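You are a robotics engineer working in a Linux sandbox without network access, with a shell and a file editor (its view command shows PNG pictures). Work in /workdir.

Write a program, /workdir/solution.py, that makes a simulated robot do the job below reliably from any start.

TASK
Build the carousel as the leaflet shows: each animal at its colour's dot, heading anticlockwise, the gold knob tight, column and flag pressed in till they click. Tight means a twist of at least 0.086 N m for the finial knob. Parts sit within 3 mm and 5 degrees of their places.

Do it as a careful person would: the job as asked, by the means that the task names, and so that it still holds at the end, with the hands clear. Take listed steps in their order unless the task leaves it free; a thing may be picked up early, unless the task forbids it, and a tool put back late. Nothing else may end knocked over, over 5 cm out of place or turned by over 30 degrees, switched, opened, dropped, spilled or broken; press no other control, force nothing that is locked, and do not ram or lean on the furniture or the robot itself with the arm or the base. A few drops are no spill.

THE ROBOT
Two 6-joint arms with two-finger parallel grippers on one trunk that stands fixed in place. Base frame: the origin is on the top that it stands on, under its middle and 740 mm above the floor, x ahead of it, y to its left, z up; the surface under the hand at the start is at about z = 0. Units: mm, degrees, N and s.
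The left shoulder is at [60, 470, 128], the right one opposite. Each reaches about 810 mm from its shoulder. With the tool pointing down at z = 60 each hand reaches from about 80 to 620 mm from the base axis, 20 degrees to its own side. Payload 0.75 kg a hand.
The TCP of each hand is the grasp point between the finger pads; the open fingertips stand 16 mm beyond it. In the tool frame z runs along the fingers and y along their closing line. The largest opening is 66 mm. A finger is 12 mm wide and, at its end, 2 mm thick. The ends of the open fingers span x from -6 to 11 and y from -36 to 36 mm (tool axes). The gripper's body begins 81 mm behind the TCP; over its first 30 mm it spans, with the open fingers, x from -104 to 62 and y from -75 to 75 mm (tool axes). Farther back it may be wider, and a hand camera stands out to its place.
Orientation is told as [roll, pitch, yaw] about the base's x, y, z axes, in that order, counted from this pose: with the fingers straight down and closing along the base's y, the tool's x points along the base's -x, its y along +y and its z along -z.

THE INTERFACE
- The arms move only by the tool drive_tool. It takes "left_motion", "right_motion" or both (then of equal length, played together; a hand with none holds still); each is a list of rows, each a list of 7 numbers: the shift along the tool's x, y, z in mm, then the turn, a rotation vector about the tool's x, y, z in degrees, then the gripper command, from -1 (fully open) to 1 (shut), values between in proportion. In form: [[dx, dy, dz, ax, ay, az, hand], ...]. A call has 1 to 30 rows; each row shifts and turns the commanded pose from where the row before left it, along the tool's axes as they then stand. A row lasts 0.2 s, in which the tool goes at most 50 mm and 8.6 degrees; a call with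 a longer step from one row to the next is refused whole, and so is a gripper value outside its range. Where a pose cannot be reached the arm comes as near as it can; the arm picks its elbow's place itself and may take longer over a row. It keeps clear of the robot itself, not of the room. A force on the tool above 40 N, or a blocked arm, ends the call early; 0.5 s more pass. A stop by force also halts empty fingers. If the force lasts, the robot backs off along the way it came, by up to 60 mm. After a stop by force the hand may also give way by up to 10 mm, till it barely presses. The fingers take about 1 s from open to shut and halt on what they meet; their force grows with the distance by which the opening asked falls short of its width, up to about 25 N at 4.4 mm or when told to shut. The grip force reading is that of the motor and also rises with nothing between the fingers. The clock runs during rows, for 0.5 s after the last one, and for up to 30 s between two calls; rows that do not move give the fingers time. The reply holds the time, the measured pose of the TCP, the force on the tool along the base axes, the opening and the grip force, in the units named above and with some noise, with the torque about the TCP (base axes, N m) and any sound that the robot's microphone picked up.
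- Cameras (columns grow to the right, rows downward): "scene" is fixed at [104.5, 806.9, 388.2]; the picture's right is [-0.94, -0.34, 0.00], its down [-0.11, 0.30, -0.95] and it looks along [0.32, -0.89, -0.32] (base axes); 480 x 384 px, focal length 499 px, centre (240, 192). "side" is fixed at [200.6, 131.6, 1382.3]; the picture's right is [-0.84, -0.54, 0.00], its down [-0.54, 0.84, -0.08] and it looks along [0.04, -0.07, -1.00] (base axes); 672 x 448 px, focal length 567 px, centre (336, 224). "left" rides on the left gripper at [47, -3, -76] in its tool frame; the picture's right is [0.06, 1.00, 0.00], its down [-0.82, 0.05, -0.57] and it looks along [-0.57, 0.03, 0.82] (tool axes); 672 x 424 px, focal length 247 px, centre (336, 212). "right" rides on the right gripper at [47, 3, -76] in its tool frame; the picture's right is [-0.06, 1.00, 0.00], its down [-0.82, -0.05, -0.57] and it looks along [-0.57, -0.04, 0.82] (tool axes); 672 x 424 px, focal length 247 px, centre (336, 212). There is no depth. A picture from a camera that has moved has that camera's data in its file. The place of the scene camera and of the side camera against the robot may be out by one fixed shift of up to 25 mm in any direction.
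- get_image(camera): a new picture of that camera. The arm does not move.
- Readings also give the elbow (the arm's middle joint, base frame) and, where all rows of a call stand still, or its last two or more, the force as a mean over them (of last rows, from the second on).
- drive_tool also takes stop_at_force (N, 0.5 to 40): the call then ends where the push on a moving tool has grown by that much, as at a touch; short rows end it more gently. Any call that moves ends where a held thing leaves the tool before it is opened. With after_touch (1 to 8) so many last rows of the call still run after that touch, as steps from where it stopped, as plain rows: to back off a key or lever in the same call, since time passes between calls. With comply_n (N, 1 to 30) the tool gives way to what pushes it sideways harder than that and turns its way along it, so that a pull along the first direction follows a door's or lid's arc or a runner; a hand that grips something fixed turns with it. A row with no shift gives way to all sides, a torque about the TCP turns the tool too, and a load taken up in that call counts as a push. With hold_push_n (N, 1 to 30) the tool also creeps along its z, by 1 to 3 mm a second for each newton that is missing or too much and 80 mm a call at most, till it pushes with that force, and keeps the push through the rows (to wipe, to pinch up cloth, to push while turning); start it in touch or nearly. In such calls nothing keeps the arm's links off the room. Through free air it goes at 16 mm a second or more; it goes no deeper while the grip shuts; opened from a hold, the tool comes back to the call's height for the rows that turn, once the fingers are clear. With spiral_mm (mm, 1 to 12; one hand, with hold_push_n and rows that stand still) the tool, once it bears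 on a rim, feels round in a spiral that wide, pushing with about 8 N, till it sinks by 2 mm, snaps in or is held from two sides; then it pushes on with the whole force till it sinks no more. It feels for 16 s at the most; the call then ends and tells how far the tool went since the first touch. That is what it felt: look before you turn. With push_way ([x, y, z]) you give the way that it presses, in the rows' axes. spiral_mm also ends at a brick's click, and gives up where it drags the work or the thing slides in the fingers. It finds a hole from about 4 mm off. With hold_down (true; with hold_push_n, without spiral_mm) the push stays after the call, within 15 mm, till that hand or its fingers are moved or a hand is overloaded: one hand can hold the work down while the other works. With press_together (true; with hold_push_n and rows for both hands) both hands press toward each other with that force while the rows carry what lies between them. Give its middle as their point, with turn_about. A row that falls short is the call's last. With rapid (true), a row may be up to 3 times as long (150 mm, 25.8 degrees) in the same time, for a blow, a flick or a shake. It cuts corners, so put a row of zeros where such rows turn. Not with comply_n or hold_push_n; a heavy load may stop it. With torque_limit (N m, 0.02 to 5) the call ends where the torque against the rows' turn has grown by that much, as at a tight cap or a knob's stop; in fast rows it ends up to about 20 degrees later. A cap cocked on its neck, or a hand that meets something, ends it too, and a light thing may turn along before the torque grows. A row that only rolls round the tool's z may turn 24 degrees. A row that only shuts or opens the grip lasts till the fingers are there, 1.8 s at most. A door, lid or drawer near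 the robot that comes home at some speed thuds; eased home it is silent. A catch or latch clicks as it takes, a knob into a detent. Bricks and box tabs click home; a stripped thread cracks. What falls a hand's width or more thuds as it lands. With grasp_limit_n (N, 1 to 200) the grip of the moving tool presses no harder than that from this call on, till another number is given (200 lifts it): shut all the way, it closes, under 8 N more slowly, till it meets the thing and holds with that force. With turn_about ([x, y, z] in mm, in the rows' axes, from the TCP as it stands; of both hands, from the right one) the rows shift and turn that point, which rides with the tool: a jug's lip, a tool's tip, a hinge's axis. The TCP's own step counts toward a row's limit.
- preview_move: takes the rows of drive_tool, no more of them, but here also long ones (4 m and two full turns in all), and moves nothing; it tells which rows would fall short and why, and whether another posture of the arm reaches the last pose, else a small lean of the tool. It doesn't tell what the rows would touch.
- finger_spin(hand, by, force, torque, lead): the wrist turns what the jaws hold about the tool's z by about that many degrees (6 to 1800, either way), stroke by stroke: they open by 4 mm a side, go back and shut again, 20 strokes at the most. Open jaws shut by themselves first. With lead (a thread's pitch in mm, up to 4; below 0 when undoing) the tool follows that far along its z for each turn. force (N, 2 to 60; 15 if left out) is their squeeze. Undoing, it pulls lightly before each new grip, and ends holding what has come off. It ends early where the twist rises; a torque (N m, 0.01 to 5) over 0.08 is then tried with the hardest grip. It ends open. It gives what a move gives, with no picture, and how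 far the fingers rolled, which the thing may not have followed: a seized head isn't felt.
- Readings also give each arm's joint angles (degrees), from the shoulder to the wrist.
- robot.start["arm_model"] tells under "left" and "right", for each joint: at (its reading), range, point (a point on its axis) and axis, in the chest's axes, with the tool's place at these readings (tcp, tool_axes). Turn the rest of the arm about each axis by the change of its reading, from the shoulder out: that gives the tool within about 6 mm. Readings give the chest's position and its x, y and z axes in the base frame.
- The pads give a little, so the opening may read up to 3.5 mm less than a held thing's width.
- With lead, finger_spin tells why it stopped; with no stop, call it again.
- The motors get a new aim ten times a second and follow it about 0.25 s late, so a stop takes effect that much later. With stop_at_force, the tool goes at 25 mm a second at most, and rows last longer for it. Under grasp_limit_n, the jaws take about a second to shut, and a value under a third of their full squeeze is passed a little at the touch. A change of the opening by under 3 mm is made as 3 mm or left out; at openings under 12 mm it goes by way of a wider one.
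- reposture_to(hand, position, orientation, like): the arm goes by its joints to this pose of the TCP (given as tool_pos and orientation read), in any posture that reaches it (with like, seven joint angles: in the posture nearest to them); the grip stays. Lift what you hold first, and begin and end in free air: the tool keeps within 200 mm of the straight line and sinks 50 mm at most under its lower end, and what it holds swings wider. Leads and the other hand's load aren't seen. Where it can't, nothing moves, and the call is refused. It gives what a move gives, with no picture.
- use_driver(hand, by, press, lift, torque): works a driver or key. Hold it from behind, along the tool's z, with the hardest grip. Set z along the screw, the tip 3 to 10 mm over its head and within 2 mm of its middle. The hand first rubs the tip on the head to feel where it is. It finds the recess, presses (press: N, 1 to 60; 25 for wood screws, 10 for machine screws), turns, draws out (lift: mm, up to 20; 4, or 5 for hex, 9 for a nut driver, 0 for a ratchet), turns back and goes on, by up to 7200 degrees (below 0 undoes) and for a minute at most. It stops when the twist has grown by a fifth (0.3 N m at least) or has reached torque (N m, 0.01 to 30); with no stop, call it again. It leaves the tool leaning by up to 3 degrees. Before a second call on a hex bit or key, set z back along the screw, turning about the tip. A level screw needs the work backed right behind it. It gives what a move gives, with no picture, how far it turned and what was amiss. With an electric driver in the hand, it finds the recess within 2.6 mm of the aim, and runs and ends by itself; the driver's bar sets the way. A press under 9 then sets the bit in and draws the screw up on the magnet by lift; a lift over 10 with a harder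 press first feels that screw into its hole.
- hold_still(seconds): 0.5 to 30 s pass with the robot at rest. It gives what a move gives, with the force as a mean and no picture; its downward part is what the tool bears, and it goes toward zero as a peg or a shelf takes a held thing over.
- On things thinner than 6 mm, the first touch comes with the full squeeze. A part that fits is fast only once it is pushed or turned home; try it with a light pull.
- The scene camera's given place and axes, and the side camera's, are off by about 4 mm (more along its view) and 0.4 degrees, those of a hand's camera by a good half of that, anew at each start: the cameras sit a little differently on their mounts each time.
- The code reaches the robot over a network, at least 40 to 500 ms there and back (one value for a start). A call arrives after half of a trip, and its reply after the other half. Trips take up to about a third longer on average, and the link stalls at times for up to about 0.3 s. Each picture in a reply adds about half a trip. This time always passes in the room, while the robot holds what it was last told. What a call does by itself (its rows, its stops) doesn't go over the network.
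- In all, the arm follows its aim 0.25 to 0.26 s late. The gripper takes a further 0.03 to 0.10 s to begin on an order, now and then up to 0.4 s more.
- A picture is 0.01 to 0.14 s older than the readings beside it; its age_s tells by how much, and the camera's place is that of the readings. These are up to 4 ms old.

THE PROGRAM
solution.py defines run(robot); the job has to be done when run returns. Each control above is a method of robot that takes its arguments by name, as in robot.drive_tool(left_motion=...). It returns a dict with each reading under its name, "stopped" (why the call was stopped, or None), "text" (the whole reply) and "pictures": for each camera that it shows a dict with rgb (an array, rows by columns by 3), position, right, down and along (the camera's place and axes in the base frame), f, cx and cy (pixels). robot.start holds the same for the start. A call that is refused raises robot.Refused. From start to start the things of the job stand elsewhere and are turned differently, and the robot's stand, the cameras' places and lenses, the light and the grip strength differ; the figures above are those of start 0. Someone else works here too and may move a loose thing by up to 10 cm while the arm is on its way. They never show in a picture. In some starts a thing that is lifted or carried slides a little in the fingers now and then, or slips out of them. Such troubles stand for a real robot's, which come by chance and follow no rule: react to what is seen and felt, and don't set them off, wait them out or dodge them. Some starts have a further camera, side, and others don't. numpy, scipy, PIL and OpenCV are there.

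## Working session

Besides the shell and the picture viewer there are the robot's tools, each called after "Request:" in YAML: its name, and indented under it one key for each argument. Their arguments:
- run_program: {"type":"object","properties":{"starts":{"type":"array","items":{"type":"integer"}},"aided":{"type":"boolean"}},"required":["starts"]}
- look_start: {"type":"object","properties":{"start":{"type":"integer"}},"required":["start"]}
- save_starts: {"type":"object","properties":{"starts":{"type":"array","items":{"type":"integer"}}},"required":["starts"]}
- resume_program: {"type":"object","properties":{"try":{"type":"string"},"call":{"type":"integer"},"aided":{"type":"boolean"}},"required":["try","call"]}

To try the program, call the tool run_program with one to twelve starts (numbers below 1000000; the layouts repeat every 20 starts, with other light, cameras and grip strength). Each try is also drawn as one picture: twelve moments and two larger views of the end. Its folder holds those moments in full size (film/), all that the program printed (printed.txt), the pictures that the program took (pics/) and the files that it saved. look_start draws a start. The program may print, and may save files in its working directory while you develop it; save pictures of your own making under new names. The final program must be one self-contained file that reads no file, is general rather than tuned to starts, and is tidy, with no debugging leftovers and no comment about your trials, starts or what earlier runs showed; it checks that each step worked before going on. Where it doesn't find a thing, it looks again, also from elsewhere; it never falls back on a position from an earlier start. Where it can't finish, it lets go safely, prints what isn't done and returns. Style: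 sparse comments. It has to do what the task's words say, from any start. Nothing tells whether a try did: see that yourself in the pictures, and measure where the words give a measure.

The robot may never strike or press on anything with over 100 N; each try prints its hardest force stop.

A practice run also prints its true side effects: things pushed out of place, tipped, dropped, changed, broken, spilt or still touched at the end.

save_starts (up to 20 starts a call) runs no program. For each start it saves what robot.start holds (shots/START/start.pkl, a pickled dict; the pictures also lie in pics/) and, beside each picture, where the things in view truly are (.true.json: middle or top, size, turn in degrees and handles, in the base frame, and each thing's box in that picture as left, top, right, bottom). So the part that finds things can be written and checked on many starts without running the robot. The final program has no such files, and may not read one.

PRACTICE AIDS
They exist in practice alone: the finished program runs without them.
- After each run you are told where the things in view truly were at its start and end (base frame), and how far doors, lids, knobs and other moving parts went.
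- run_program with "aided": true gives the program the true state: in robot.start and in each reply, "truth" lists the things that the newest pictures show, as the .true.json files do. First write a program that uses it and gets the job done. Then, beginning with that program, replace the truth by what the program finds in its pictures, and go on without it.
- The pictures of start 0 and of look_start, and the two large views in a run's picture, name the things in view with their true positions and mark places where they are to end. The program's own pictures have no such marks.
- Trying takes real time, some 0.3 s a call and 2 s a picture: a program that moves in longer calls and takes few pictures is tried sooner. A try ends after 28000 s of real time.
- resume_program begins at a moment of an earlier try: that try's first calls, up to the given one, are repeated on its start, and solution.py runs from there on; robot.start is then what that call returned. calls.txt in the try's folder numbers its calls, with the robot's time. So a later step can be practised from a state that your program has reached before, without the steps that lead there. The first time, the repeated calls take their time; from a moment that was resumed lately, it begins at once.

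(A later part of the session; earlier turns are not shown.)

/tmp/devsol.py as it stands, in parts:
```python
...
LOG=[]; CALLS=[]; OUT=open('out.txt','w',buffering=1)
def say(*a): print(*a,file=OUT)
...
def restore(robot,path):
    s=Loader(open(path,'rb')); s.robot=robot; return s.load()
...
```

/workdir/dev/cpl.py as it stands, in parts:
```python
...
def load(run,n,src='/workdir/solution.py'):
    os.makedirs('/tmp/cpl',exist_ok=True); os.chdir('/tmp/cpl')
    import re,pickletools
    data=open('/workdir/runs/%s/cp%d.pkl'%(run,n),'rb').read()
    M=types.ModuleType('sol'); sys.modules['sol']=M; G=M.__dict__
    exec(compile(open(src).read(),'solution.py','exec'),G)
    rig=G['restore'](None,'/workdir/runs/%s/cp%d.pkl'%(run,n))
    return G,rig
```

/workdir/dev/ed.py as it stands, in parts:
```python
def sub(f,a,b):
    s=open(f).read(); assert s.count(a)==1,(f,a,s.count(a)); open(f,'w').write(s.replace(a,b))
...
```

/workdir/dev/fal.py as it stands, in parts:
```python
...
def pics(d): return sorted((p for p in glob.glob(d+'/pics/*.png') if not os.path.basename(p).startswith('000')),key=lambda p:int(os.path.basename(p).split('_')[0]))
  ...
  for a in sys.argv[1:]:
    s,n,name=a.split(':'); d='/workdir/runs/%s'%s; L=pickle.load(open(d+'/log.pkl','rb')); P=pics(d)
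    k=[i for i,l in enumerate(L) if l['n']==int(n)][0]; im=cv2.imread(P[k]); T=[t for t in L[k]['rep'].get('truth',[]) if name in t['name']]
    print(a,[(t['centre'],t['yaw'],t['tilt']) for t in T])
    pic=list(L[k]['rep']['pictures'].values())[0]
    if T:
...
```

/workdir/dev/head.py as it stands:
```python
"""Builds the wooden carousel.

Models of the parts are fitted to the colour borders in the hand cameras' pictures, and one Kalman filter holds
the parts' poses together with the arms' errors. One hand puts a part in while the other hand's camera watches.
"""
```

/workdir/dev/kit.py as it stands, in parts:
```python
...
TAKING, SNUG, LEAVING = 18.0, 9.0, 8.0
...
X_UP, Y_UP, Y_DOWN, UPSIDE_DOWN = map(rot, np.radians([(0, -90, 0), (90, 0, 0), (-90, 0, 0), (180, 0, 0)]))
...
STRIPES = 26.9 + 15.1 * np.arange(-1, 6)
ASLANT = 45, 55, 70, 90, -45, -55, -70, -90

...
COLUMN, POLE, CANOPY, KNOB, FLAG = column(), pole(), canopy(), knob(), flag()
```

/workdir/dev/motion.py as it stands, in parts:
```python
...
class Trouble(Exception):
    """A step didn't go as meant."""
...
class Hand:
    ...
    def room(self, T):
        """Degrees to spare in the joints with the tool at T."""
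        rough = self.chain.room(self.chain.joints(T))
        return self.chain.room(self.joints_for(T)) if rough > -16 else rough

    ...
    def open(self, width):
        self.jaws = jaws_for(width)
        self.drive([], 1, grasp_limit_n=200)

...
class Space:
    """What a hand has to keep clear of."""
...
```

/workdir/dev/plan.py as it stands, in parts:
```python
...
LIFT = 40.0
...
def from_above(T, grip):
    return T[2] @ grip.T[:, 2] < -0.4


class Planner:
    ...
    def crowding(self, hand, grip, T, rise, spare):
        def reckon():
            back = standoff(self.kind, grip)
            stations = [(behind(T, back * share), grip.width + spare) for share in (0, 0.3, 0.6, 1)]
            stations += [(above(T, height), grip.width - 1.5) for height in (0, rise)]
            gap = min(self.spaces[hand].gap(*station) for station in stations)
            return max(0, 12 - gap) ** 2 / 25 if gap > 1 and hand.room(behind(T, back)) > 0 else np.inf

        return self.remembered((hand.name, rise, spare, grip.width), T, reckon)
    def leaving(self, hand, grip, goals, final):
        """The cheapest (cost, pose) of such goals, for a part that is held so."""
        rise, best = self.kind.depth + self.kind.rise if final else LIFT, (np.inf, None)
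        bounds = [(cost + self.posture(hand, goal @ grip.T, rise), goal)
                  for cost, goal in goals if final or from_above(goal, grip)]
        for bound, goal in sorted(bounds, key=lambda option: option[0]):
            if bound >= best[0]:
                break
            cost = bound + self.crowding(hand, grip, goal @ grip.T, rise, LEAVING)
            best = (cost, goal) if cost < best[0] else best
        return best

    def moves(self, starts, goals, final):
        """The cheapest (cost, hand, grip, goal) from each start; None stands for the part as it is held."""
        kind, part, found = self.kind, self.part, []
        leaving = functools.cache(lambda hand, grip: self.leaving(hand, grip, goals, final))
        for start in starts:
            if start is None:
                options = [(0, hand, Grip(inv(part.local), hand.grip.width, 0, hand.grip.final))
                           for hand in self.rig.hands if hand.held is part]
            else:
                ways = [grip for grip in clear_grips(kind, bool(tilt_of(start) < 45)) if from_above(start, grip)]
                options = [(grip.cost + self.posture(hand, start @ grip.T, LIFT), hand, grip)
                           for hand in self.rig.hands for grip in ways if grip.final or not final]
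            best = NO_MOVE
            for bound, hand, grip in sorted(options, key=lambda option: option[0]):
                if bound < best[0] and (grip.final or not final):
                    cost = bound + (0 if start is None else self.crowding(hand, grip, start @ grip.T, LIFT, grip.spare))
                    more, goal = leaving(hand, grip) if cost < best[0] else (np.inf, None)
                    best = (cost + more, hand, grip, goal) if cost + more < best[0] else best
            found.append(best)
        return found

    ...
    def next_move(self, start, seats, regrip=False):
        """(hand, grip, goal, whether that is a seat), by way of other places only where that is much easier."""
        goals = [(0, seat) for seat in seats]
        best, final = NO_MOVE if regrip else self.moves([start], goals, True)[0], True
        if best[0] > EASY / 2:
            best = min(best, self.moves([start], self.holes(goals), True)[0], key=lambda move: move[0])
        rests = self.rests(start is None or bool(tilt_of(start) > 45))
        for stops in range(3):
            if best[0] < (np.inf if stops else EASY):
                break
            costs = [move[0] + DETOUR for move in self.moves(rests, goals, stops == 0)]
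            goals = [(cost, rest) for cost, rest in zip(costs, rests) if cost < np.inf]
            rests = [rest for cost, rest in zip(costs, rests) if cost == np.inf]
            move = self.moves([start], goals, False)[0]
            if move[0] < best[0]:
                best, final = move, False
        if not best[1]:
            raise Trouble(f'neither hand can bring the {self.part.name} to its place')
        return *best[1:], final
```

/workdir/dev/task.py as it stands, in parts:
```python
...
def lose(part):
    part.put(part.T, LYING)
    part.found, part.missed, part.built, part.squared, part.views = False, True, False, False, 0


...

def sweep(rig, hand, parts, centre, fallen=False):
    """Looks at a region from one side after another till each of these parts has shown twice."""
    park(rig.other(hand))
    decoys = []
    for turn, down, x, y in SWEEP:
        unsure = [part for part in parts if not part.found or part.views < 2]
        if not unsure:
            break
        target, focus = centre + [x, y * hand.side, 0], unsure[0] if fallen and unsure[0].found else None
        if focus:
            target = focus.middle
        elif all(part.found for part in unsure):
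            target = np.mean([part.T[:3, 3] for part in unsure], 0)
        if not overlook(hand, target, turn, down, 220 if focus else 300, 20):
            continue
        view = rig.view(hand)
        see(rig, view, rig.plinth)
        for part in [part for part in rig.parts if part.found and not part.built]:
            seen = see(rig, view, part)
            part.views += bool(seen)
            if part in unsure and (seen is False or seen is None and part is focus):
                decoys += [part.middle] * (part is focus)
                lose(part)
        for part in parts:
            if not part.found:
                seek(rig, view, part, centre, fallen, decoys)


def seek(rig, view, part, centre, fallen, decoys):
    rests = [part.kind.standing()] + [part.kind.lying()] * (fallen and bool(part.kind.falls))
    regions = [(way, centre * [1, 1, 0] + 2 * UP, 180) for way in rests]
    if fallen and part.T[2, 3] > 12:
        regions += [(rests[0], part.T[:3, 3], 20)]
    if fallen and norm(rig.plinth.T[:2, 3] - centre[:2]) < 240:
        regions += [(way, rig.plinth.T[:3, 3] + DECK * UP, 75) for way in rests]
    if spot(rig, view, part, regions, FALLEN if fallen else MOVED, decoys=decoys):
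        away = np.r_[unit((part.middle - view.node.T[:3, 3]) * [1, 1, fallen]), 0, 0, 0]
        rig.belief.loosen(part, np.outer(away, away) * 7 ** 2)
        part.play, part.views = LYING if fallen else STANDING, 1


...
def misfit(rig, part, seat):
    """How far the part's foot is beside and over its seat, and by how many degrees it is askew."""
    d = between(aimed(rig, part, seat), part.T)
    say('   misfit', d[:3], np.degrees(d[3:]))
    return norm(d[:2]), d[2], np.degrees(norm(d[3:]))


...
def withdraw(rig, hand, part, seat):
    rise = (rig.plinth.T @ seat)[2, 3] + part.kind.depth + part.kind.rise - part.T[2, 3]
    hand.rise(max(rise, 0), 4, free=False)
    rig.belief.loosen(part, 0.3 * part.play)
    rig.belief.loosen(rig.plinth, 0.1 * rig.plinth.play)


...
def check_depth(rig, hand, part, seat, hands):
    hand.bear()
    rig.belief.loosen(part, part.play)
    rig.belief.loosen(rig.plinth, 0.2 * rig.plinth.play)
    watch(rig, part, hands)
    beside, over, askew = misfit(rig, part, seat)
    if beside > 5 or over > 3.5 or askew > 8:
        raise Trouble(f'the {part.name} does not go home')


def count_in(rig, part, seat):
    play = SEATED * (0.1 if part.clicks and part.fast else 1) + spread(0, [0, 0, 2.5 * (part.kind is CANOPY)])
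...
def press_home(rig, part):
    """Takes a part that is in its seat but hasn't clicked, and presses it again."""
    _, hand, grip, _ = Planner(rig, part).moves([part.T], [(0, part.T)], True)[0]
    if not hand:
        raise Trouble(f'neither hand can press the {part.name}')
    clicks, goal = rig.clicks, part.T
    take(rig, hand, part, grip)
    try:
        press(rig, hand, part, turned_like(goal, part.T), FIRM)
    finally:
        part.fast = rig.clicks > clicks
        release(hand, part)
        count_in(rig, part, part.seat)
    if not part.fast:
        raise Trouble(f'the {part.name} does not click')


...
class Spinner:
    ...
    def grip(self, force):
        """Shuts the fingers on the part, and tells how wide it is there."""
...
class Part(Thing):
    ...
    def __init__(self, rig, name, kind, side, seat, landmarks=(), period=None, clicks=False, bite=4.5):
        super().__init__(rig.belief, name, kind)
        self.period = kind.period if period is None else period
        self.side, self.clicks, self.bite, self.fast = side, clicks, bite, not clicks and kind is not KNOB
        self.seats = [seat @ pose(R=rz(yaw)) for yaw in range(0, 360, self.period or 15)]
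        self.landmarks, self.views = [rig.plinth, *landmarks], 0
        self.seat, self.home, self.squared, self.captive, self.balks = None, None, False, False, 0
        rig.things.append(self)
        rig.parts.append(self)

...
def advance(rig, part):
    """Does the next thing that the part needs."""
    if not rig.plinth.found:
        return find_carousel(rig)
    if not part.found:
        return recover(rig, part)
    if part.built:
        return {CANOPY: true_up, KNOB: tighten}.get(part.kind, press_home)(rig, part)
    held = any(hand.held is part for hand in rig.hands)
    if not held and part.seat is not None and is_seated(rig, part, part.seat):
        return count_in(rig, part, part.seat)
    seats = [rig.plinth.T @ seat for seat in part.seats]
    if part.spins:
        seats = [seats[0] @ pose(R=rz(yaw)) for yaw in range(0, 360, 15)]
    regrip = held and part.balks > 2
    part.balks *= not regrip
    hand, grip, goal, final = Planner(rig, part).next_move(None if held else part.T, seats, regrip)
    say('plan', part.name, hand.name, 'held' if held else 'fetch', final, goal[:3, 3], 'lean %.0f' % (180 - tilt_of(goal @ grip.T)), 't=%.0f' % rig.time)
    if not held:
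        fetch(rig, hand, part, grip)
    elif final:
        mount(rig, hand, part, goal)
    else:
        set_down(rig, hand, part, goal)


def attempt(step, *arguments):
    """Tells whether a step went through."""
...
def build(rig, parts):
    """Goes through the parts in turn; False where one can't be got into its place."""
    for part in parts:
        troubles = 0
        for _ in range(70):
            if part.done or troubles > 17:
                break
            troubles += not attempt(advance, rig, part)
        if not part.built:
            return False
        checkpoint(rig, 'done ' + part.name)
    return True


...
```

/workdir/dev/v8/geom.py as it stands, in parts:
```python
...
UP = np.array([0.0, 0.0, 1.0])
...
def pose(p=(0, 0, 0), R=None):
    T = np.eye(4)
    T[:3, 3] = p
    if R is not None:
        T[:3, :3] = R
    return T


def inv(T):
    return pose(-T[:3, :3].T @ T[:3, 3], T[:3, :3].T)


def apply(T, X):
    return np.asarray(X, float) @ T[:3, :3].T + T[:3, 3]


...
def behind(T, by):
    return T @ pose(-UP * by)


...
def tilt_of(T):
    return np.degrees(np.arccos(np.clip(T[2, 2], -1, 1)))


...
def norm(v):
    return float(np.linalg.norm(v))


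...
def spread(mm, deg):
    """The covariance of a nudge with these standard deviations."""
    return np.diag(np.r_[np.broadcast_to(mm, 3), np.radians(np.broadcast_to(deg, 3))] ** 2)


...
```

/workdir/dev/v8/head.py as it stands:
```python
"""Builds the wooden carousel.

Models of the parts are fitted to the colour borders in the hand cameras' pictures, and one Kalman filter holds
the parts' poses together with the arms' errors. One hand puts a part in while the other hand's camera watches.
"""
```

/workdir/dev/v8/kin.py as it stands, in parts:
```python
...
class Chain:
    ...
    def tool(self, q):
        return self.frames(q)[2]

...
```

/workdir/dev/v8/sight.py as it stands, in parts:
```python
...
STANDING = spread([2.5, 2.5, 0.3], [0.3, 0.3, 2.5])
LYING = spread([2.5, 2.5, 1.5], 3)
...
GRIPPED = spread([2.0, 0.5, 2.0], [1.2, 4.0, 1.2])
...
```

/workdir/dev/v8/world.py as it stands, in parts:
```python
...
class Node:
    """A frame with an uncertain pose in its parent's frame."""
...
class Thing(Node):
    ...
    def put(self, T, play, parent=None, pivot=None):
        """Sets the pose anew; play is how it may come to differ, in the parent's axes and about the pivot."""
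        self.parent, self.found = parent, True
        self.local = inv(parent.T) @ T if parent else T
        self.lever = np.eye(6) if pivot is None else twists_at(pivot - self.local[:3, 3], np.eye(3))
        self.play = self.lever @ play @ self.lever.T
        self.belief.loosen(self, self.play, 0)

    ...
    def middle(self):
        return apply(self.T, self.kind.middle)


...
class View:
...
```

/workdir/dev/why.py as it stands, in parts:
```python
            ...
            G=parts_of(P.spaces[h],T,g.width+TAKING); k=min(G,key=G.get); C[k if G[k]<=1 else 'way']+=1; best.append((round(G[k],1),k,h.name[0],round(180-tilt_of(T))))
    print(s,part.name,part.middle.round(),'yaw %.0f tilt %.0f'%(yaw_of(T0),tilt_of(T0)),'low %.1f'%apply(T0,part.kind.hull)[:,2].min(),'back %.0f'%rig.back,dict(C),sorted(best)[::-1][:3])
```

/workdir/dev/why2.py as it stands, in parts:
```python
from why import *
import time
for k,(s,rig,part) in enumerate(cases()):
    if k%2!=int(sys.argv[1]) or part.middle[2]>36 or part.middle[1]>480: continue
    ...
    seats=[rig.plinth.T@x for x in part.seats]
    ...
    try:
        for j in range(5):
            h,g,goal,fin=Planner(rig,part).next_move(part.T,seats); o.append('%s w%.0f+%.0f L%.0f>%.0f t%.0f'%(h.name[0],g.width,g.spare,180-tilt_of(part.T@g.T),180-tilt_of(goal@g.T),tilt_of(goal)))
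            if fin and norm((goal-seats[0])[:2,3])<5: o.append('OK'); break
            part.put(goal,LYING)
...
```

```bash
cd /workdir/dev
sed -n '/^def hover/,/^def check_depth/p' task.py; grep -B1 "does not go home" ../runs/023_start300/out.txt | head -0; grep -E "misfit|go home" ../runs/023_start300/out.txt | grep -B1 "go home" | cut -c1-90
```

```text
def hover(rig, hand, part, seat, height, least):
    """The tool pose that holds the part that high over its seat; it has to leave the least gap to all else."""
    T = above(aimed(rig, part, seat), height) @ inv(part.local)
    say('   hover room %.1f gap %.1f' % (hand.room(T), Space(hand, [part], alone=True).gap(T, hand.opening)))
    if hand.room(T) < -6 or Space(hand, [part], alone=True).gap(T, hand.opening) < least:
        raise Trouble(f'the hand has no room to put the {part.name} in')
    return T


def align(rig, hand, part, seat, hands):
    """Brings the part upright over the mouth of its seat, coming from above."""
    depth, rise, shown = part.kind.depth, part.kind.rise, False
    for shares in ((0.6, 0.35), (0.8, 0.4), (0.8, 0.4)):
        for share in shares:
            hand.line(hover(rig, hand, part, seat, depth + share * rise, -2), step=4)
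            seen = confirm(rig, part, hands)
            shown |= any(seen) and seen[0] is not False
            beside, _, askew = misfit(rig, part, seat)
            if askew > 15 or beside > 20:
                raise Trouble(f'the {part.name} is not held as it seemed')
        if askew < 1.3 and beside < 3:
            break
    if not shown:
        raise Trouble(f'the {part.name} does not show over its place')
    if askew > 2.5:
        raise Trouble(f'the {part.name} cannot be held upright')
    hover(rig, hand, part, seat, 0, 0)


def work_in(hand, part, goal, height, *steps):
    """Lowers a part, and wriggles it wherever it stalls."""
    for size in (1.0, 1.4, 1.8):
        if lower(hand, part, goal, height, part.kind.depth, *steps):
            return True
        say('   wriggle', size)
        hand.wriggle(size)
    return lower(hand, part, goal, height, part.kind.depth, *steps)


def enter(rig, hand, part, seat, hands):
    """Tries the mouth lightly, at the likeliest pose and then round it, till the foot goes in."""
    kind = part.kind
    for side, way in zip((0, 1, -1), rig.rng.uniform(0, 360) + np.array([0, 0, 30])):
        probe = pose(R=rz(2.5 * side)) if kind is COLUMN else pose([*polar(0.6 * side, way), 0])
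        align(rig, hand, part, seat @ probe, hands)
        goal = aimed(rig, part, seat @ probe)
        checkpoint(rig, 'hover ' + part.name)
        truth(rig, part.name); truth(rig, 'plinth')  # dbg
        if work_in(hand, part, goal, kind.depth - part.bite):
            return goal
        say('   BLOCKED')
        withdraw(rig, hand, part, seat)
    raise Trouble(f'the {part.name} does not go in')


def withdraw(rig, hand, part, seat):
    rise = (rig.plinth.T @ seat)[2, 3] + part.kind.depth + part.kind.rise - part.T[2, 3]
    hand.rise(max(rise, 0), 4, free=False)
    rig.belief.loosen(part, 0.3 * part.play)
    rig.belief.loosen(rig.plinth, 0.1 * rig.plinth.play)


def press(rig, hand, part, goal, force):
    """Pushes straight down, making up for the joints' give, till that force is read or a click is heard."""
    chain, clicks, lowest, point = hand.chain, rig.clicks, goal[2, 3] - 8, inv(part.local)[2, 3] - 8
    J = hand.jacobian(apply(hand.tool.read @ part.local, UP * point))
    command, free = chain.joints(hand.command), np.array([0.4, 0.4, 0, 0.006, 0.006, 0.006])
    for _ in range(int(force / 2) + 4):
        if rig.clicks > clicks or hand.force[2] > force or norm(hand.force) > 36 or part.T[2, 3] < lowest:
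            break
        drift = between(part.T @ pose(UP * point), goal @ pose(UP * point)) * [1, 1, 0, 1, 1, 1]
        say('   p %5.1f' % (part.T[2, 3] - goal[2, 3]), drift[:2], np.degrees(drift[3:]), hand.force)
        steer = np.clip(0.6 * (drift - np.clip(drift, -free, free)), -3 * free, 3 * free)
        command = command + np.linalg.solve(J, steer) - 2.5 * J[2] / JOINT_STIFFNESS
        if not hand.drive([chain.tool(command)]):
            break
    say('   P %5.1f' % (part.T[2, 3] - goal[2, 3]), hand.force)


def mount(rig, hand, part, goal):
    kind, seat = part.kind, inv(rig.plinth.T) @ goal
    if kind is COLUMN and not part.squared:
        return square_up(rig, hand, part)
    reach(hand, above(goal, kind.depth + kind.rise) @ inv(part.local))
    rig.belief.loosen(part, 0.3 * part.play)
    watch(rig, part, [hand])
    if misfit(rig, part, seat)[2] > 12:
        part.balks += 1
        raise Trouble(f'the {part.name} has swung in the fingers')
    hands = [rig.other(hand), hand] if vantage(rig, hand, part, rig.plinth.T @ seat) else [hand]
    clicks = rig.clicks
    try:
        goal = enter(rig, hand, part, seat, hands)
        steps = 2.2, inv(part.local)[2, 3] - 8
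        if not lower(hand, part, goal, 0.5, kind.depth, *steps):
            work_in(hand, part, goal, 5.0 if part.clicks else 2.5, *steps)
        checkpoint(rig, 'in ' + part.name)
        if rig.clicks == clicks:
            press(rig, hand, part, goal, FIRM if part.clicks else LIGHT)
        part.fast |= part.clicks and rig.clicks > clicks
        if not (part.clicks and part.fast):
            check_depth(rig, hand, part, seat, hands)
    except Trouble:
        if hand.held:
            part.squared, part.balks = False, part.balks + 1
            withdraw(rig, hand, part, seat)
        raise
    release(hand, part)
    count_in(rig, part, seat)
    if not (any(watch(rig, part, hands)[1]) and is_seated(rig, part, seat) or part.clicks and part.fast):
        lose(part)
        raise Trouble(f'the {part.name} does not sit in its place')
    if kind is CANOPY:
        part.fast = is_true(rig, part)


def check_depth(rig, hand, part, seat, hands):
   misfit [-0.1  -0.25  3.67] [-0.94 -0.63  0.01]
TROUBLE the pole does not go home
--
   misfit [-0.27 -0.18  3.58] [-0.27 -0.08  0.  ]
TROUBLE the pole does not go home
--
   misfit [-0.08 -0.39  3.81] [-0.63 -0.4   0.  ]
TROUBLE the pole does not go home
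--
   misfit [-0.34 -0.04  3.59] [-0.19 -0.3   0.  ]
TROUBLE the pole does not go home
--
   misfit [-0.13 -0.25  4.25] [-0.66  0.69  0.  ]
TROUBLE the pole does not go home
```

```bash
cd /workdir/dev; cat > /tmp/e3.py <<'E'
from ed import *
sub('plan.py','''            gap = min(self.spaces[hand].gap(*station) for station in stations)
            return max(0, 12 - gap) ** 2 / 25 if gap > 1 and hand.room(behind(T, back)) > 0 else np.inf
''','''            gap = np.inf
            for station in stations:
                gap = min(gap, self.spaces[hand].gap(*station))
                if gap <= (-1.5 if spare == SNUG else 1):
                    return np.inf
            return max(0, 12 - gap) ** 2 / 25 if hand.room(behind(T, back)) > 0 else np.inf
''')
sub('plan.py','''                    cost = bound + (0 if start is None else self.crowding(hand, grip, start @ grip.T, LIFT, grip.spare))
''','''                    cost = bound
                    if start is not None:
                        cost += self.crowding(hand, grip, start @ grip.T, LIFT, grip.spare)
''')
sub('plan.py','''        if not best[1]:
            raise Trouble(f'neither hand can bring the {self.part.name} to its place')
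        return *best[1:], final''','''        return *best[1:], final''')
sub('plan.py','''"""(hand, grip, goal, whether that is a seat), by way of other places only where that is much easier."""''','''"""(hand or None, grip, goal, whether that is a seat), by way of other places only where that is much easier."""''')
sub('task.py','''    say('plan', part.name''','''    if not hand:
        if not held:
            lose(part)
        raise Trouble(f'neither hand can bring the {part.name} to its place')
    say('plan', part.name''')
sub('task.py','''def sweep(rig, hand, parts, centre, fallen=False):
    """Looks at a region from one side after another till each of these parts has shown twice."""''','''def is_plausible(rig, part):
    return (apply(part.T, part.kind.hull)[:, 2].min() > -6
            and all(norm(p.middle - part.middle) > 9 for p in rig.parts if p.found and p is not part))


def sweep(rig, hand, parts, centre, fallen=False):
    """Looks at a region from one side after another till each of these parts has shown twice, or thrice if fallen."""''')
sub('task.py','''            if part in unsure and (seen is False or seen is None and part is focus):
''','''            if part in unsure and (seen is False or seen is None and part is focus or not is_plausible(rig, part)):
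''')
sub('task.py','''        part.play, part.views = LYING if fallen else STANDING, 1
''','''        part.play, part.views = (LYING, 0) if fallen else (STANDING, 1)
        part.tumbled |= bool(tilt_of(part.T) > 45)
''')
sub('task.py','''self.squared, self.captive, self.balks = None, None, False, False, 0
''','''self.balks = None, None, 0
        self.squared = self.captive = self.tumbled = False
''')
sub('task.py','''    beside, over, askew = misfit(rig, part, seat)
    if beside > 5 or over > 3.5''','''    beside, over, askew = misfit(rig, part, seat)
    if part.kind is POLE and part.tumbled and 2.2 < over < 6:
        withdraw(rig, hand, part, seat)
        part.put(part.T @ END_FOR_END, GRIPPED, hand.frame, UP * 8)
        raise Trouble('the pole is upside down: its stripes stand too high')
    if beside > 5 or over > 3.5''')
sub('kit.py','''ASLANT = 45''','''END_FOR_END = pose(UP * (STRIPES[0] + STRIPES[-1]), UPSIDE_DOWN)
ASLANT = 45''')
sub('task.py','''            troubles += not attempt(advance, rig, part)
''','''            if not attempt(advance, rig, part):
                troubles += 1 if part.found else 3
''')
E
PYTHONPATH=. python3 /tmp/e3.py; sed -i 's/h,g,goal,fin=Planner(rig,part).next_move(part.T,seats); o.append/h,g,goal,fin=Planner(rig,part).next_move(part.T,seats)\n            if not h: raise Trouble\n            o.append/' why2.py
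grep -hE "spot #[0-9]+ (tiger|tapir|pole)" ../runs/023_start30[02]/out.txt | awk '{print $3,$NF}' | sort | awk '{s[$1]+=$2;n[$1]++} END{for(k in s)print k,s[k]/n[k]}'
cat > sp.py <<'E'
"sp.py start:n:name .. : spot a fallen part in a logged picture"
from why import *
from fal import pics
import cv2,glob,time
for a in sys.argv[1:]:
    s,n,name=a.split(':'); n=int(n); d='/workdir/runs/023_start'+s; L=pickle.load(open(d+'/log.pkl','rb')); P=pics(d)
    cp=max(c for c in [int(re.findall(r'cp(\d+)',f)[0]) for f in glob.glob(d+'/cp*.pkl')] if c<n); rig=restore(None,d+'/cp%d.pkl'%cp)
    k=[i for i,l in enumerate(L) if l['n']==n][0]; part=[p for p in rig.parts if p.name==name][0]
    for p in rig.parts: p.tumbled=False
    for h in rig.hands: h.held=None
    for l,f in list(zip(L,P))[k:k+4]:
        pic=dict(list(l['rep']['pictures'].values())[0]); pic['rgb']=cv2.imread(f)[...,::-1]; v=View(pic,Node(rig.belief,spread(.5,.1),l['cam'])); v.log=dict(n=l['n'],fits=[]); LOG.append(v.log)
        for h in rig.hands:
            X,h.opening=l['tools'][h.name]; h.frame.local=inv(h.tool.T)@X
        tr=[t for t in l['rep'].get('truth',[]) if name in t['name']]
        if not tr: continue
        part.pieces=part.kind.pieces; part.put(pose(np.array(tr[0]['centre'])*[1,1,0]+[20,20,50]),LYING); part.found=False; t0=time.time()
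        seek(rig,v,part,np.array(tr[0]['centre'])*[1,1,0]+[30,30,0],True,[])
        print(a,l['n'],part.found,part.middle.round(),'tilt %.0f'%tilt_of(part.T),'true',tr[0]['centre'],tr[0]['tilt'],'%.0fs'%(time.time()-t0),flush=True)
E
export OMP_NUM_THREADS=1 OPENBLAS_NUM_THREADS=1; (timeout 560 python3 sp.py 300:102:tiger 302:54:tiger > /tmp/w0.txt 2>&1 &) ; timeout 560 python3 sp.py 304:129:tapir 306:73:tapir > /tmp/w1.txt 2>&1; sleep 10; cat /tmp/w0.txt /tmp/w1.txt | cut -c1-160
```

```text
tapir 20.32
pole 6.47927
tiger 21.2838
300:102:tiger 102 True [253. 183.  22.] tilt 83 true [251.0, 186.0, 25.0] 84 23s
300:102:tiger 104 True [253. 185.  23.] tilt 83 true [251.0, 186.0, 25.0] 84 22s
300:102:tiger 106 True [253. 154.  37.] tilt 15 true [251.0, 186.0, 25.0] 84 21s
300:102:tiger 108 True [297. 179.  28.] tilt 79 true [251.0, 186.0, 25.0] 84 22s
302:54:tiger 54 True [264. 168.  25.] tilt 91 true [260.0, 174.0, 28.0] 92 23s
302:54:tiger 56 False [280. 194.  84.] tilt 0 true [260.0, 174.0, 28.0] 92 13s
302:54:tiger 58 True [263. 167.  25.] tilt 92 true [260.0, 174.0, 28.0] 92 21s
304:129:tapir 129 True [129. 173.  27.] tilt 71 true [126.0, 171.0, 23.0] 71 18s
304:129:tapir 131 True [129. 172.  26.] tilt 71 true [126.0, 171.0, 23.0] 71 18s
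304:129:tapir 133 True [128. 203.  29.] tilt 2 true [126.0, 171.0, 23.0] 71 14s
304:129:tapir 135 True [128. 173.  29.] tilt 71 true [126.0, 171.0, 23.0] 71 19s
306:73:tapir 73 True [318. 235.  29.] tilt 69 true [322.0, 236.0, 35.0] 70 19s
306:73:tapir 75 True [318. 236.  28.] tilt 69 true [322.0, 236.0, 35.0] 70 19s
306:73:tapir 77 True [294. 269.  36.] tilt 5 true [322.0, 236.0, 35.0] 70 15s
306:73:tapir 79 True [317. 235.  30.] tilt 69 true [322.0, 236.0, 35.0] 70 20s
```

```bash
cd /workdir/dev
export OMP_NUM_THREADS=1 OPENBLAS_NUM_THREADS=1; head -8 pc.py | cut -c1-200; mkdir -p /tmp/old && cp v8/*.py pc.py /tmp/old/ && sed -i 's#/workdir/dev#/tmp/old#' /tmp/old/pc.py; cp devlog.py /tmp/old/
(cd /tmp/old; timeout 560 python3 pc.py "range(20)" > /tmp/pc_old.txt 2>&1 &) ; timeout 560 python3 pc.py "range(20)" > /tmp/pc_new.txt 2>&1; sleep 15; wc -l /tmp/pc_old.txt /tmp/pc_new.txt; diff /tmp/pc_old.txt /tmp/pc_new.txt | cut -c1-260
```

```text
"pc.py layouts : planner's choice for each part from the true layout"
import sys,os,types,pickle,json,glob,numpy as np
os.makedirs('/tmp/cpl',exist_ok=True); os.chdir('/tmp/cpl')
M=types.ModuleType('sol'); sys.modules['sol']=M; G=M.__dict__
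exec(compile(open('/workdir/solution.py').read(),'solution.py','exec'),G); globals().update({k:v for k,v in G.items() if k not in('__name__','os','sys')})
def setup(layout):
    tr={}
    for f in glob.glob('/workdir/shots/%d/pics/*.true.json'%layout):
  20 /tmp/pc_old.txt
  20 /tmp/pc_new.txt
  40 total
```

```bash
cd /workdir/dev; export OMP_NUM_THREADS=1 OPENBLAS_NUM_THREADS=1; sed -i "s#open('/workdir/solution.py')#open(os.environ.get('SOL','/workdir/solution.py'))#" pc.py; python3 build.py final /tmp/new.py
(SOL=/tmp/new.py timeout 560 python3 mock.py 6 > /tmp/mock6.txt 2>&1 &) ; SOL=/tmp/new.py timeout 560 python3 pc.py "range(20)" > /tmp/pc_new.txt 2>&1; wc -l /tmp/pc_new.txt; diff /tmp/pc_old.txt /tmp/pc_new.txt | cut -c1-260; tail -5 /tmp/mock6.txt
```

```text
used once: ['run', '__len__']
idle in paint_at {'X'}
long: [] lines 2390 leftovers []
20 /tmp/pc_new.txt
1c1
< 0 pole/l c3.0 L20 e46(95) g7 | knob/r c2.8 L10 e26(128) g9
---
> 0 pole/l c3.0 L20 e46(95) g7 | knob/r c3.1 L10 e26(128) g9
6c6
< 5 cano/r c2.6 L20 e25(110) g15
---
> 5 cano/r c2.7 L20 e25(110) g15
17c17
< 16 turt/l c6.6 L40 e24(123) g9 | cano/r c1.5 L10 e24(107) g15
---
> 16 turt/l c6.6 L40 e24(123) g9 | cano/r c1.7 L10 e24(107) g15
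the carousel is built
layout 6 seed 0 t=1359 calls 817 cpu 105 seated 12 fast 3 knocks 0
```

```bash
cd /workdir/dev; python3 build.py dev x13; python3 -c "import ast;ast.parse(open('../solution.py').read())"; grep -c "FORCED" ../solution.py
```

```text
2
```

Request:
run_program:
  starts: [300,301,302,304,305,306,308]
  aided: true

```text
start 300: the program ran to its end; ended at 1675 s after 694 calls; force stops 0; side effects: none; picture: runs/025_start300/film.png
truly, at the start (base frame, mm): carousel plinth middle [298.0, 32.0, 20.0], turned 169.0 degrees; wooden elephant middle [254.0, 356.0, 37.0], turned -92.0 degrees; wooden tiger middle [249.0, 250.0, 37.0], turned -92.0 degrees; wooden turtle middle [319.0, 355.0, 33.0], turned -92.0 degrees; wooden tapir middle [314.0, 244.0, 36.0], turned -92.0 degrees; striped pole middle [405.0, 383.0, 63.0], turned 178.0 degrees; striped pole middle [403.0, 327.0, 63.0], turned 178.0 degrees; striped pole middle [400.0, 271.0, 63.0], turned 178.0 degrees; striped pole middle [398.0, 215.0, 63.0], turned 178.0 degrees; carousel canopy middle [354.0, -298.0, 24.0], turned -177.0 degrees; centre column middle [251.0, -185.0, 82.0], turned -97.0 degrees; finial knob middle [223.0, -262.0, 16.0], turned 173.0 degrees; pennant flag middle [224.0, -347.0, 28.0], turned -97.0 degrees; carousel parts tray middle [323.0, -274.0, 10.0], turned -97.0 degrees; carousel parts tray middle [332.0, 302.0, 13.0], turned -92.0 degrees; carousel leaflet middle [595.0, 15.0, 133.0], turned -91.0 degrees
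truly, at the end (base frame, mm): carousel plinth middle [296.0, 32.0, 20.0], turned 169.0 degrees; wooden elephant middle [302.0, 86.0, 55.0], turned 169.0 degrees; wooden tiger middle [242.0, 42.0, 55.0], turned -101.0 degrees; wooden turtle middle [288.0, -23.0, 51.0], turned -10.0 degrees; wooden tapir middle [351.0, 26.0, 54.0], turned 80.0 degrees; striped pole middle [405.0, 383.0, 63.0], turned 178.0 degrees; striped pole middle [402.0, 327.0, 63.0], turned 178.0 degrees; striped pole middle [234.0, -10.0, 81.0], turned 121.0 degrees; striped pole middle [338.0, -30.0, 81.0], turned -179.0 degrees; carousel canopy middle [354.0, -298.0, 24.0], turned -177.0 degrees; centre column middle [251.0, -185.0, 82.0], turned -97.0 degrees; finial knob middle [223.0, -262.0, 16.0], turned 173.0 degrees; pennant flag middle [224.0, -347.0, 28.0], turned -97.0 degrees; carousel parts tray middle [323.0, -274.0, 10.0], turned -97.0 degrees; carousel parts tray middle [331.0, 302.0, 13.0], turned -92.0 degrees
trouble: the turtle slipped out
trouble: the tapir slipped out
trouble: the tapir is not where it was
trouble: the tapir is not where it was
trouble: the tiger slipped out
trouble: the elephant slipped out
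trouble: the pole slipped out
trouble: the pole slipped out
not done: column, pole, pole, canopy, knob, flag

start 301: the program ran to its end; ended at 1989 s after 828 calls; force stops 5, the hardest at 51 N; side effects: none; picture: runs/025_start301/film.png
truly, at the start (base frame, mm): carousel plinth middle [322.0, 47.0, 20.0], turned -22.0 degrees; wooden elephant middle [242.0, 361.0, 37.0], turned -90.0 degrees; wooden tiger middle [242.0, 255.0, 37.0], turned -90.0 degrees; wooden turtle middle [307.0, 362.0, 33.0], turned -90.0 degrees; wooden tapir middle [307.0, 251.0, 36.0], turned -90.0 degrees; striped pole middle [392.0, 394.0, 63.0], turned 180.0 degrees; striped pole middle [392.0, 338.0, 63.0], turned 180.0 degrees; striped pole middle [392.0, 282.0, 63.0], turned 180.0 degrees; striped pole middle [392.0, 226.0, 63.0], turned 180.0 degrees; carousel canopy middle [347.0, -281.0, 24.0], turned -177.0 degrees; centre column middle [244.0, -167.0, 82.0], turned -97.0 degrees; finial knob middle [216.0, -245.0, 16.0], turned 173.0 degrees; pennant flag middle [216.0, -329.0, 28.0], turned -97.0 degrees; carousel parts tray middle [316.0, -257.0, 10.0], turned -97.0 degrees; carousel parts tray middle [322.0, 310.0, 13.0], turned -90.0 degrees; carousel leaflet middle [588.0, 42.0, 133.0], turned -93.0 degrees
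truly, at the end (base frame, mm): carousel plinth middle [319.0, 45.0, 20.0], turned -22.0 degrees; wooden elephant middle [242.0, 361.0, 37.0], turned -90.0 degrees; wooden tiger middle [242.0, 255.0, 37.0], turned -90.0 degrees; wooden turtle middle [307.0, 362.0, 33.0], turned -90.0 degrees; wooden tapir middle [307.0, 251.0, 36.0], turned -90.0 degrees; striped pole middle [392.0, 394.0, 63.0], turned 180.0 degrees; striped pole middle [392.0, 338.0, 63.0], turned 180.0 degrees; striped pole middle [392.0, 282.0, 63.0], turned 180.0 degrees; striped pole middle [392.0, 226.0, 63.0], turned 180.0 degrees; carousel canopy middle [318.0, 45.0, 145.0], turned -112.0 degrees; centre column middle [319.0, 45.0, 100.0], turned 158.0 degrees; finial knob middle [319.0, 45.0, 177.0], turned -45.0 degrees; pennant flag middle [327.0, 49.0, 206.0], turned 21.0 degrees; carousel parts tray middle [322.0, 310.0, 13.0], turned -90.0 degrees; carousel parts tray middle [316.0, -256.0, 10.0], turned -97.0 degrees
trouble: the column slipped out
trouble: the canopy slipped out
trouble: the knob slipped out
trouble: the knob is not where it was
trouble: the flag slipped out
trouble: the flag is not in sight
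trouble: the flag does not show over its place
trouble: the flag cannot be held upright
not done: tiger, turtle, tapir, elephant, pole, pole, pole, pole

start 302: the program ran to its end; ended at 3320 s after 1117 calls; force stops 0; side effects: none; picture: runs/025_start302/film.png
truly, at the start (base frame, mm): carousel plinth middle [363.0, 27.0, 20.0], turned -28.0 degrees; wooden elephant middle [242.0, 361.0, 37.0], turned -90.0 degrees; wooden tiger middle [242.0, 255.0, 37.0], turned -90.0 degrees; wooden turtle middle [307.0, 362.0, 33.0], turned -90.0 degrees; wooden tapir middle [307.0, 251.0, 36.0], turned -90.0 degrees; striped pole middle [392.0, 394.0, 63.0], turned 180.0 degrees; striped pole middle [392.0, 338.0, 63.0], turned 180.0 degrees; striped pole middle [392.0, 282.0, 63.0], turned 180.0 degrees; striped pole middle [392.0, 226.0, 63.0], turned 180.0 degrees; carousel canopy middle [353.0, -288.0, 24.0], turned -176.0 degrees; centre column middle [249.0, -176.0, 82.0], turned -96.0 degrees; finial knob middle [222.0, -253.0, 16.0], turned 174.0 degrees; pennant flag middle [223.0, -338.0, 28.0], turned -96.0 degrees; carousel parts tray middle [322.0, 310.0, 13.0], turned -90.0 degrees; carousel parts tray middle [322.0, -264.0, 10.0], turned -96.0 degrees; carousel leaflet middle [597.0, 30.0, 133.0], turned -90.0 degrees
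truly, at the end (base frame, mm): carousel plinth middle [364.0, 25.0, 20.0], turned -29.0 degrees; wooden elephant middle [302.0, 341.0, 17.0], turned -88.0 degrees; wooden tiger middle [413.0, -1.0, 55.0], turned 61.0 degrees; wooden turtle middle [389.0, 74.0, 51.0], turned 151.0 degrees; wooden tapir middle [314.0, 49.0, 54.0], turned -119.0 degrees; striped pole middle [392.0, 394.0, 63.0], turned 180.0 degrees; striped pole middle [392.0, 338.0, 63.0], turned 180.0 degrees; striped pole middle [436.0, 46.0, 81.0], turned 144.0 degrees; striped pole middle [454.0, 69.0, 5.0], turned -173.0 degrees; carousel canopy middle [353.0, -288.0, 24.0], turned -176.0 degrees; centre column middle [249.0, -176.0, 82.0], turned -96.0 degrees; finial knob middle [222.0, -253.0, 16.0], turned 174.0 degrees; pennant flag middle [223.0, -338.0, 28.0], turned -96.0 degrees; carousel parts tray middle [322.0, 310.0, 13.0], turned -90.0 degrees; carousel parts tray middle [322.0, -264.0, 10.0], turned -96.0 degrees
trouble: the tiger slipped out
trouble: the elephant slipped out
trouble: neither hand can bring the elephant to its place
trouble: neither hand can bring the elephant to its place
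trouble: neither hand can bring the elephant to its place
trouble: neither hand can bring the elephant to its place
trouble: neither hand can bring the elephant to its place
trouble: neither hand can bring the elephant to its place
trouble: the turtle slipped out
trouble: the tapir slipped out
trouble: the pole slipped out
trouble: neither hand can bring the pole to its place
trouble: the pole slipped out
trouble: reposture_to was refused: it found no way there; nothing moved
trouble: the pole is not in sight
trouble: the pole is not in sight
trouble: the pole is not in sight
not done: column, elephant, pole, pole, pole, canopy, knob, flag

start 304: the program ran to its end; ended at 1530 s after 680 calls; force stops 0; side effects: none; picture: runs/025_start304/film.png
truly, at the start (base frame, mm): carousel plinth middle [290.0, 69.0, 20.0], turned 105.0 degrees; wooden elephant middle [242.0, 411.0, 37.0], turned -90.0 degrees; wooden tiger middle [242.0, 305.0, 37.0], turned -90.0 degrees; wooden turtle middle [307.0, 412.0, 33.0], turned -90.0 degrees; wooden tapir middle [307.0, 301.0, 36.0], turned -90.0 degrees; striped pole middle [392.0, 444.0, 63.0], turned 180.0 degrees; striped pole middle [392.0, 388.0, 63.0], turned 180.0 degrees; striped pole middle [392.0, 332.0, 63.0], turned 180.0 degrees; striped pole middle [392.0, 276.0, 63.0], turned 180.0 degrees; carousel canopy middle [347.0, -207.0, 24.0], turned -168.0 degrees; centre column middle [228.0, -111.0, 82.0], turned -88.0 degrees; finial knob middle [213.0, -191.0, 16.0], turned -178.0 degrees; pennant flag middle [225.0, -275.0, 28.0], turned -88.0 degrees; carousel parts tray middle [313.0, -188.0, 10.0], turned -88.0 degrees; carousel parts tray middle [322.0, 360.0, 13.0], turned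 -90.0 degrees; carousel leaflet middle [586.0, 80.0, 133.0], turned -87.0 degrees
truly, at the end (base frame, mm): carousel plinth middle [293.0, 67.0, 20.0], turned 103.0 degrees; wooden elephant middle [346.0, 84.0, 55.0], turned 103.0 degrees; wooden tiger middle [281.0, 121.0, 55.0], turned -167.0 degrees; wooden turtle middle [241.0, 52.0, 51.0], turned -77.0 degrees; wooden tapir middle [310.0, 14.0, 54.0], turned 13.0 degrees; striped pole middle [392.0, 444.0, 63.0], turned -180.0 degrees; striped pole middle [392.0, 388.0, 63.0], turned -180.0 degrees; striped pole middle [254.0, 4.0, 81.0], turned 133.0 degrees; striped pole middle [357.0, 28.0, 81.0], turned -44.0 degrees; carousel canopy middle [347.0, -207.0, 24.0], turned -168.0 degrees; centre column middle [228.0, -111.0, 82.0], turned -88.0 degrees; finial knob middle [213.0, -191.0, 16.0], turned -178.0 degrees; pennant flag middle [225.0, -275.0, 28.0], turned -88.0 degrees; carousel parts tray middle [322.0, 360.0, 13.0], turned -90.0 degrees; carousel parts tray middle [313.0, -188.0, 10.0], turned -88.0 degrees
trouble: the tapir slipped out
trouble: the elephant slipped out
trouble: the turtle slipped out
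trouble: the tiger slipped out
trouble: the pole slipped out
trouble: the pole slipped out
not done: column, pole, pole, canopy, knob, flag

start 305: the program ran to its end; ended at 950 s after 707 calls; force stops 0; side effects: none; picture: runs/025_start305/film.png
truly, at the start (base frame, mm): carousel plinth middle [253.0, 78.0, 20.0], turned -15.0 degrees; wooden elephant middle [249.0, 404.0, 37.0], turned -89.0 degrees; wooden tiger middle [251.0, 299.0, 37.0], turned -89.0 degrees; wooden turtle middle [314.0, 408.0, 33.0], turned -89.0 degrees; wooden tapir middle [316.0, 296.0, 36.0], turned -89.0 degrees; striped pole middle [398.0, 441.0, 63.0], turned -179.0 degrees; striped pole middle [399.0, 385.0, 63.0], turned -179.0 degrees; striped pole middle [401.0, 329.0, 63.0], turned -179.0 degrees; striped pole middle [402.0, 273.0, 63.0], turned -179.0 degrees; carousel canopy middle [343.0, -229.0, 24.0], turned -170.0 degrees; centre column middle [227.0, -130.0, 82.0], turned -90.0 degrees; finial knob middle [209.0, -210.0, 16.0], turned -180.0 degrees; pennant flag middle [220.0, -294.0, 28.0], turned -90.0 degrees; carousel parts tray middle [309.0, -209.0, 10.0], turned -90.0 degrees; carousel parts tray middle [330.0, 356.0, 13.0], turned -89.0 degrees; carousel leaflet middle [588.0, 105.0, 133.0], turned -91.0 degrees
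truly, at the end (base frame, mm): carousel plinth middle [253.0, 78.0, 20.0], turned -15.0 degrees; wooden elephant middle [249.0, 404.0, 37.0], turned -89.0 degrees; wooden tiger middle [251.0, 299.0, 37.0], turned -89.0 degrees; wooden turtle middle [314.0, 408.0, 33.0], turned -89.0 degrees; wooden tapir middle [316.0, 296.0, 36.0], turned -89.0 degrees; striped pole middle [398.0, 441.0, 63.0], turned -179.0 degrees; striped pole middle [399.0, 385.0, 63.0], turned -179.0 degrees; striped pole middle [401.0, 329.0, 63.0], turned -179.0 degrees; striped pole middle [402.0, 273.0, 63.0], turned -179.0 degrees; carousel canopy middle [343.0, -229.0, 24.0], turned -170.0 degrees; centre column middle [33.0, -61.0, 15.0], turned 147.0 degrees; finial knob middle [209.0, -210.0, 16.0], turned -180.0 degrees; pennant flag middle [220.0, -294.0, 28.0], turned -90.0 degrees; carousel parts tray middle [330.0, 356.0, 13.0], turned -89.0 degrees; carousel parts tray middle [309.0, -209.0, 10.0], turned -90.0 degrees
trouble: the column slipped out
trouble: the right arm finds no way out
trouble: the right arm finds no way out
trouble: reposture_to was refused: it found no way there; nothing moved
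trouble: reposture_to was refused: it found no way there; nothing moved
trouble: reposture_to was refused: it found no way there; nothing moved
trouble: reposture_to was refused: it found no way there; nothing moved
trouble: reposture_to was refused: it found no way there; nothing moved
trouble: the right arm finds no way out
trouble: the right arm finds no way out
not done: column, tiger, turtle, tapir, elephant, pole, pole, pole, pole, canopy, knob, flag

start 306: the program ran to its end; ended at 1878 s after 780 calls; force stops 0; side effects: none; picture: runs/025_start306/film.png
truly, at the start (base frame, mm): carousel plinth middle [294.0, 52.0, 20.0], turned 73.0 degrees; wooden elephant middle [242.0, 361.0, 37.0], turned -90.0 degrees; wooden tiger middle [242.0, 255.0, 37.0], turned -90.0 degrees; wooden turtle middle [307.0, 362.0, 33.0], turned -90.0 degrees; wooden tapir middle [307.0, 251.0, 36.0], turned -90.0 degrees; striped pole middle [392.0, 394.0, 63.0], turned 180.0 degrees; striped pole middle [392.0, 338.0, 63.0], turned 180.0 degrees; striped pole middle [392.0, 282.0, 63.0], turned 180.0 degrees; striped pole middle [392.0, 226.0, 63.0], turned 180.0 degrees; carousel canopy middle [356.0, -270.0, 24.0], turned -170.0 degrees; centre column middle [240.0, -170.0, 82.0], turned -90.0 degrees; finial knob middle [222.0, -250.0, 16.0], turned 180.0 degrees; pennant flag middle [232.0, -334.0, 28.0], turned -90.0 degrees; carousel parts tray middle [322.0, 310.0, 13.0], turned -90.0 degrees; carousel parts tray middle [322.0, -250.0, 10.0], turned -90.0 degrees; carousel leaflet middle [578.0, -22.0, 133.0], turned -91.0 degrees
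truly, at the end (base frame, mm): carousel plinth middle [292.0, 54.0, 20.0], turned 74.0 degrees; wooden elephant middle [346.0, 43.0, 55.0], turned 74.0 degrees; wooden tiger middle [307.0, 107.0, 55.0], turned 164.0 degrees; wooden turtle middle [239.0, 67.0, 51.0], turned -106.0 degrees; wooden tapir middle [281.0, 0.0, 54.0], turned -16.0 degrees; striped pole middle [392.0, 394.0, 63.0], turned 180.0 degrees; striped pole middle [392.0, 338.0, 63.0], turned 180.0 degrees; striped pole middle [358.0, 90.0, 81.0], turned 152.0 degrees; striped pole middle [328.0, -12.0, 81.0], turned -109.0 degrees; carousel canopy middle [356.0, -270.0, 24.0], turned -170.0 degrees; centre column middle [240.0, -170.0, 82.0], turned -90.0 degrees; finial knob middle [222.0, -250.0, 16.0], turned 180.0 degrees; pennant flag middle [232.0, -334.0, 28.0], turned -90.0 degrees; carousel parts tray middle [322.0, 310.0, 13.0], turned -90.0 degrees; carousel parts tray middle [322.0, -250.0, 10.0], turned -90.0 degrees
trouble: the elephant slipped out
trouble: the tapir is not where it was
trouble: the tapir slipped out
trouble: the tapir is not held as it seemed
trouble: the tiger slipped out
trouble: the turtle is not where it was
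trouble: the turtle slipped out
trouble: the turtle slipped out
trouble: the pole slipped out
trouble: the pole slipped out
trouble: the pole is upside down: its stripes stand too high
not done: column, pole, pole, canopy, knob, flag

start 308: the program ran to its end; ended at 2594 s after 768 calls; force stops 10, the hardest at 56 N; side effects: none; picture: runs/025_start308/film.png
truly, at the start (base frame, mm): carousel plinth middle [353.0, 15.0, 20.0], turned 86.0 degrees; wooden elephant middle [254.0, 337.0, 37.0], turned -93.0 degrees; wooden tiger middle [248.0, 231.0, 37.0], turned -93.0 degrees; wooden turtle middle [319.0, 335.0, 33.0], turned -93.0 degrees; wooden tapir middle [313.0, 224.0, 36.0], turned -93.0 degrees; striped pole middle [405.0, 362.0, 63.0], turned 177.0 degrees; striped pole middle [402.0, 306.0, 63.0], turned 177.0 degrees; striped pole middle [399.0, 250.0, 63.0], turned 177.0 degrees; striped pole middle [396.0, 194.0, 63.0], turned 177.0 degrees; carousel canopy middle [347.0, -288.0, 24.0], turned -178.0 degrees; centre column middle [245.0, -174.0, 82.0], turned -98.0 degrees; finial knob middle [217.0, -250.0, 16.0], turned 172.0 degrees; pennant flag middle [216.0, -335.0, 28.0], turned -98.0 degrees; carousel parts tray middle [316.0, -264.0, 10.0], turned -98.0 degrees; carousel parts tray middle [331.0, 282.0, 13.0], turned -93.0 degrees; carousel leaflet middle [588.0, 31.0, 133.0], turned -88.0 degrees
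truly, at the end (base frame, mm): carousel plinth middle [355.0, 15.0, 20.0], turned 86.0 degrees; wooden elephant middle [369.0, 122.0, 29.0], turned -4.0 degrees; wooden tiger middle [359.0, 69.0, 55.0], turned 176.0 degrees; wooden turtle middle [300.0, 17.0, 51.0], turned -95.0 degrees; wooden tapir middle [354.0, -40.0, 54.0], turned -4.0 degrees; striped pole middle [406.0, 362.0, 63.0], turned 177.0 degrees; striped pole middle [403.0, 306.0, 63.0], turned 177.0 degrees; striped pole middle [297.0, -34.0, 81.0], turned 127.0 degrees; striped pole middle [400.0, -83.0, 5.0], turned -63.0 degrees; carousel canopy middle [354.0, -280.0, 24.0], turned -177.0 degrees; centre column middle [251.0, -166.0, 82.0], turned -97.0 degrees; finial knob middle [223.0, -244.0, 16.0], turned 173.0 degrees; pennant flag middle [223.0, -328.0, 28.0], turned -97.0 degrees; carousel parts tray middle [332.0, 281.0, 13.0], turned -93.0 degrees; carousel parts tray middle [322.0, -256.0, 10.0], turned -97.0 degrees
trouble: the tapir slipped out
trouble: the tapir is not between the fingers
trouble: the elephant slipped out
trouble: neither hand can bring the elephant to its place
trouble: neither hand can bring the elephant to its place
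trouble: neither hand can bring the elephant to its place
trouble: neither hand can bring the elephant to its place
trouble: neither hand can bring the elephant to its place
trouble: neither hand can bring the elephant to its place
trouble: the turtle slipped out
trouble: the tiger slipped out
trouble: the pole slipped out
trouble: the pole is not between the fingers
trouble: the pole is not between the fingers
trouble: the pole is not between the fingers
trouble: the pole slipped out
trouble: neither hand can bring the pole to its place
trouble: neither hand can bring the pole to its place
not done: column, elephant, pole, pole, pole, canopy, knob, flag
```

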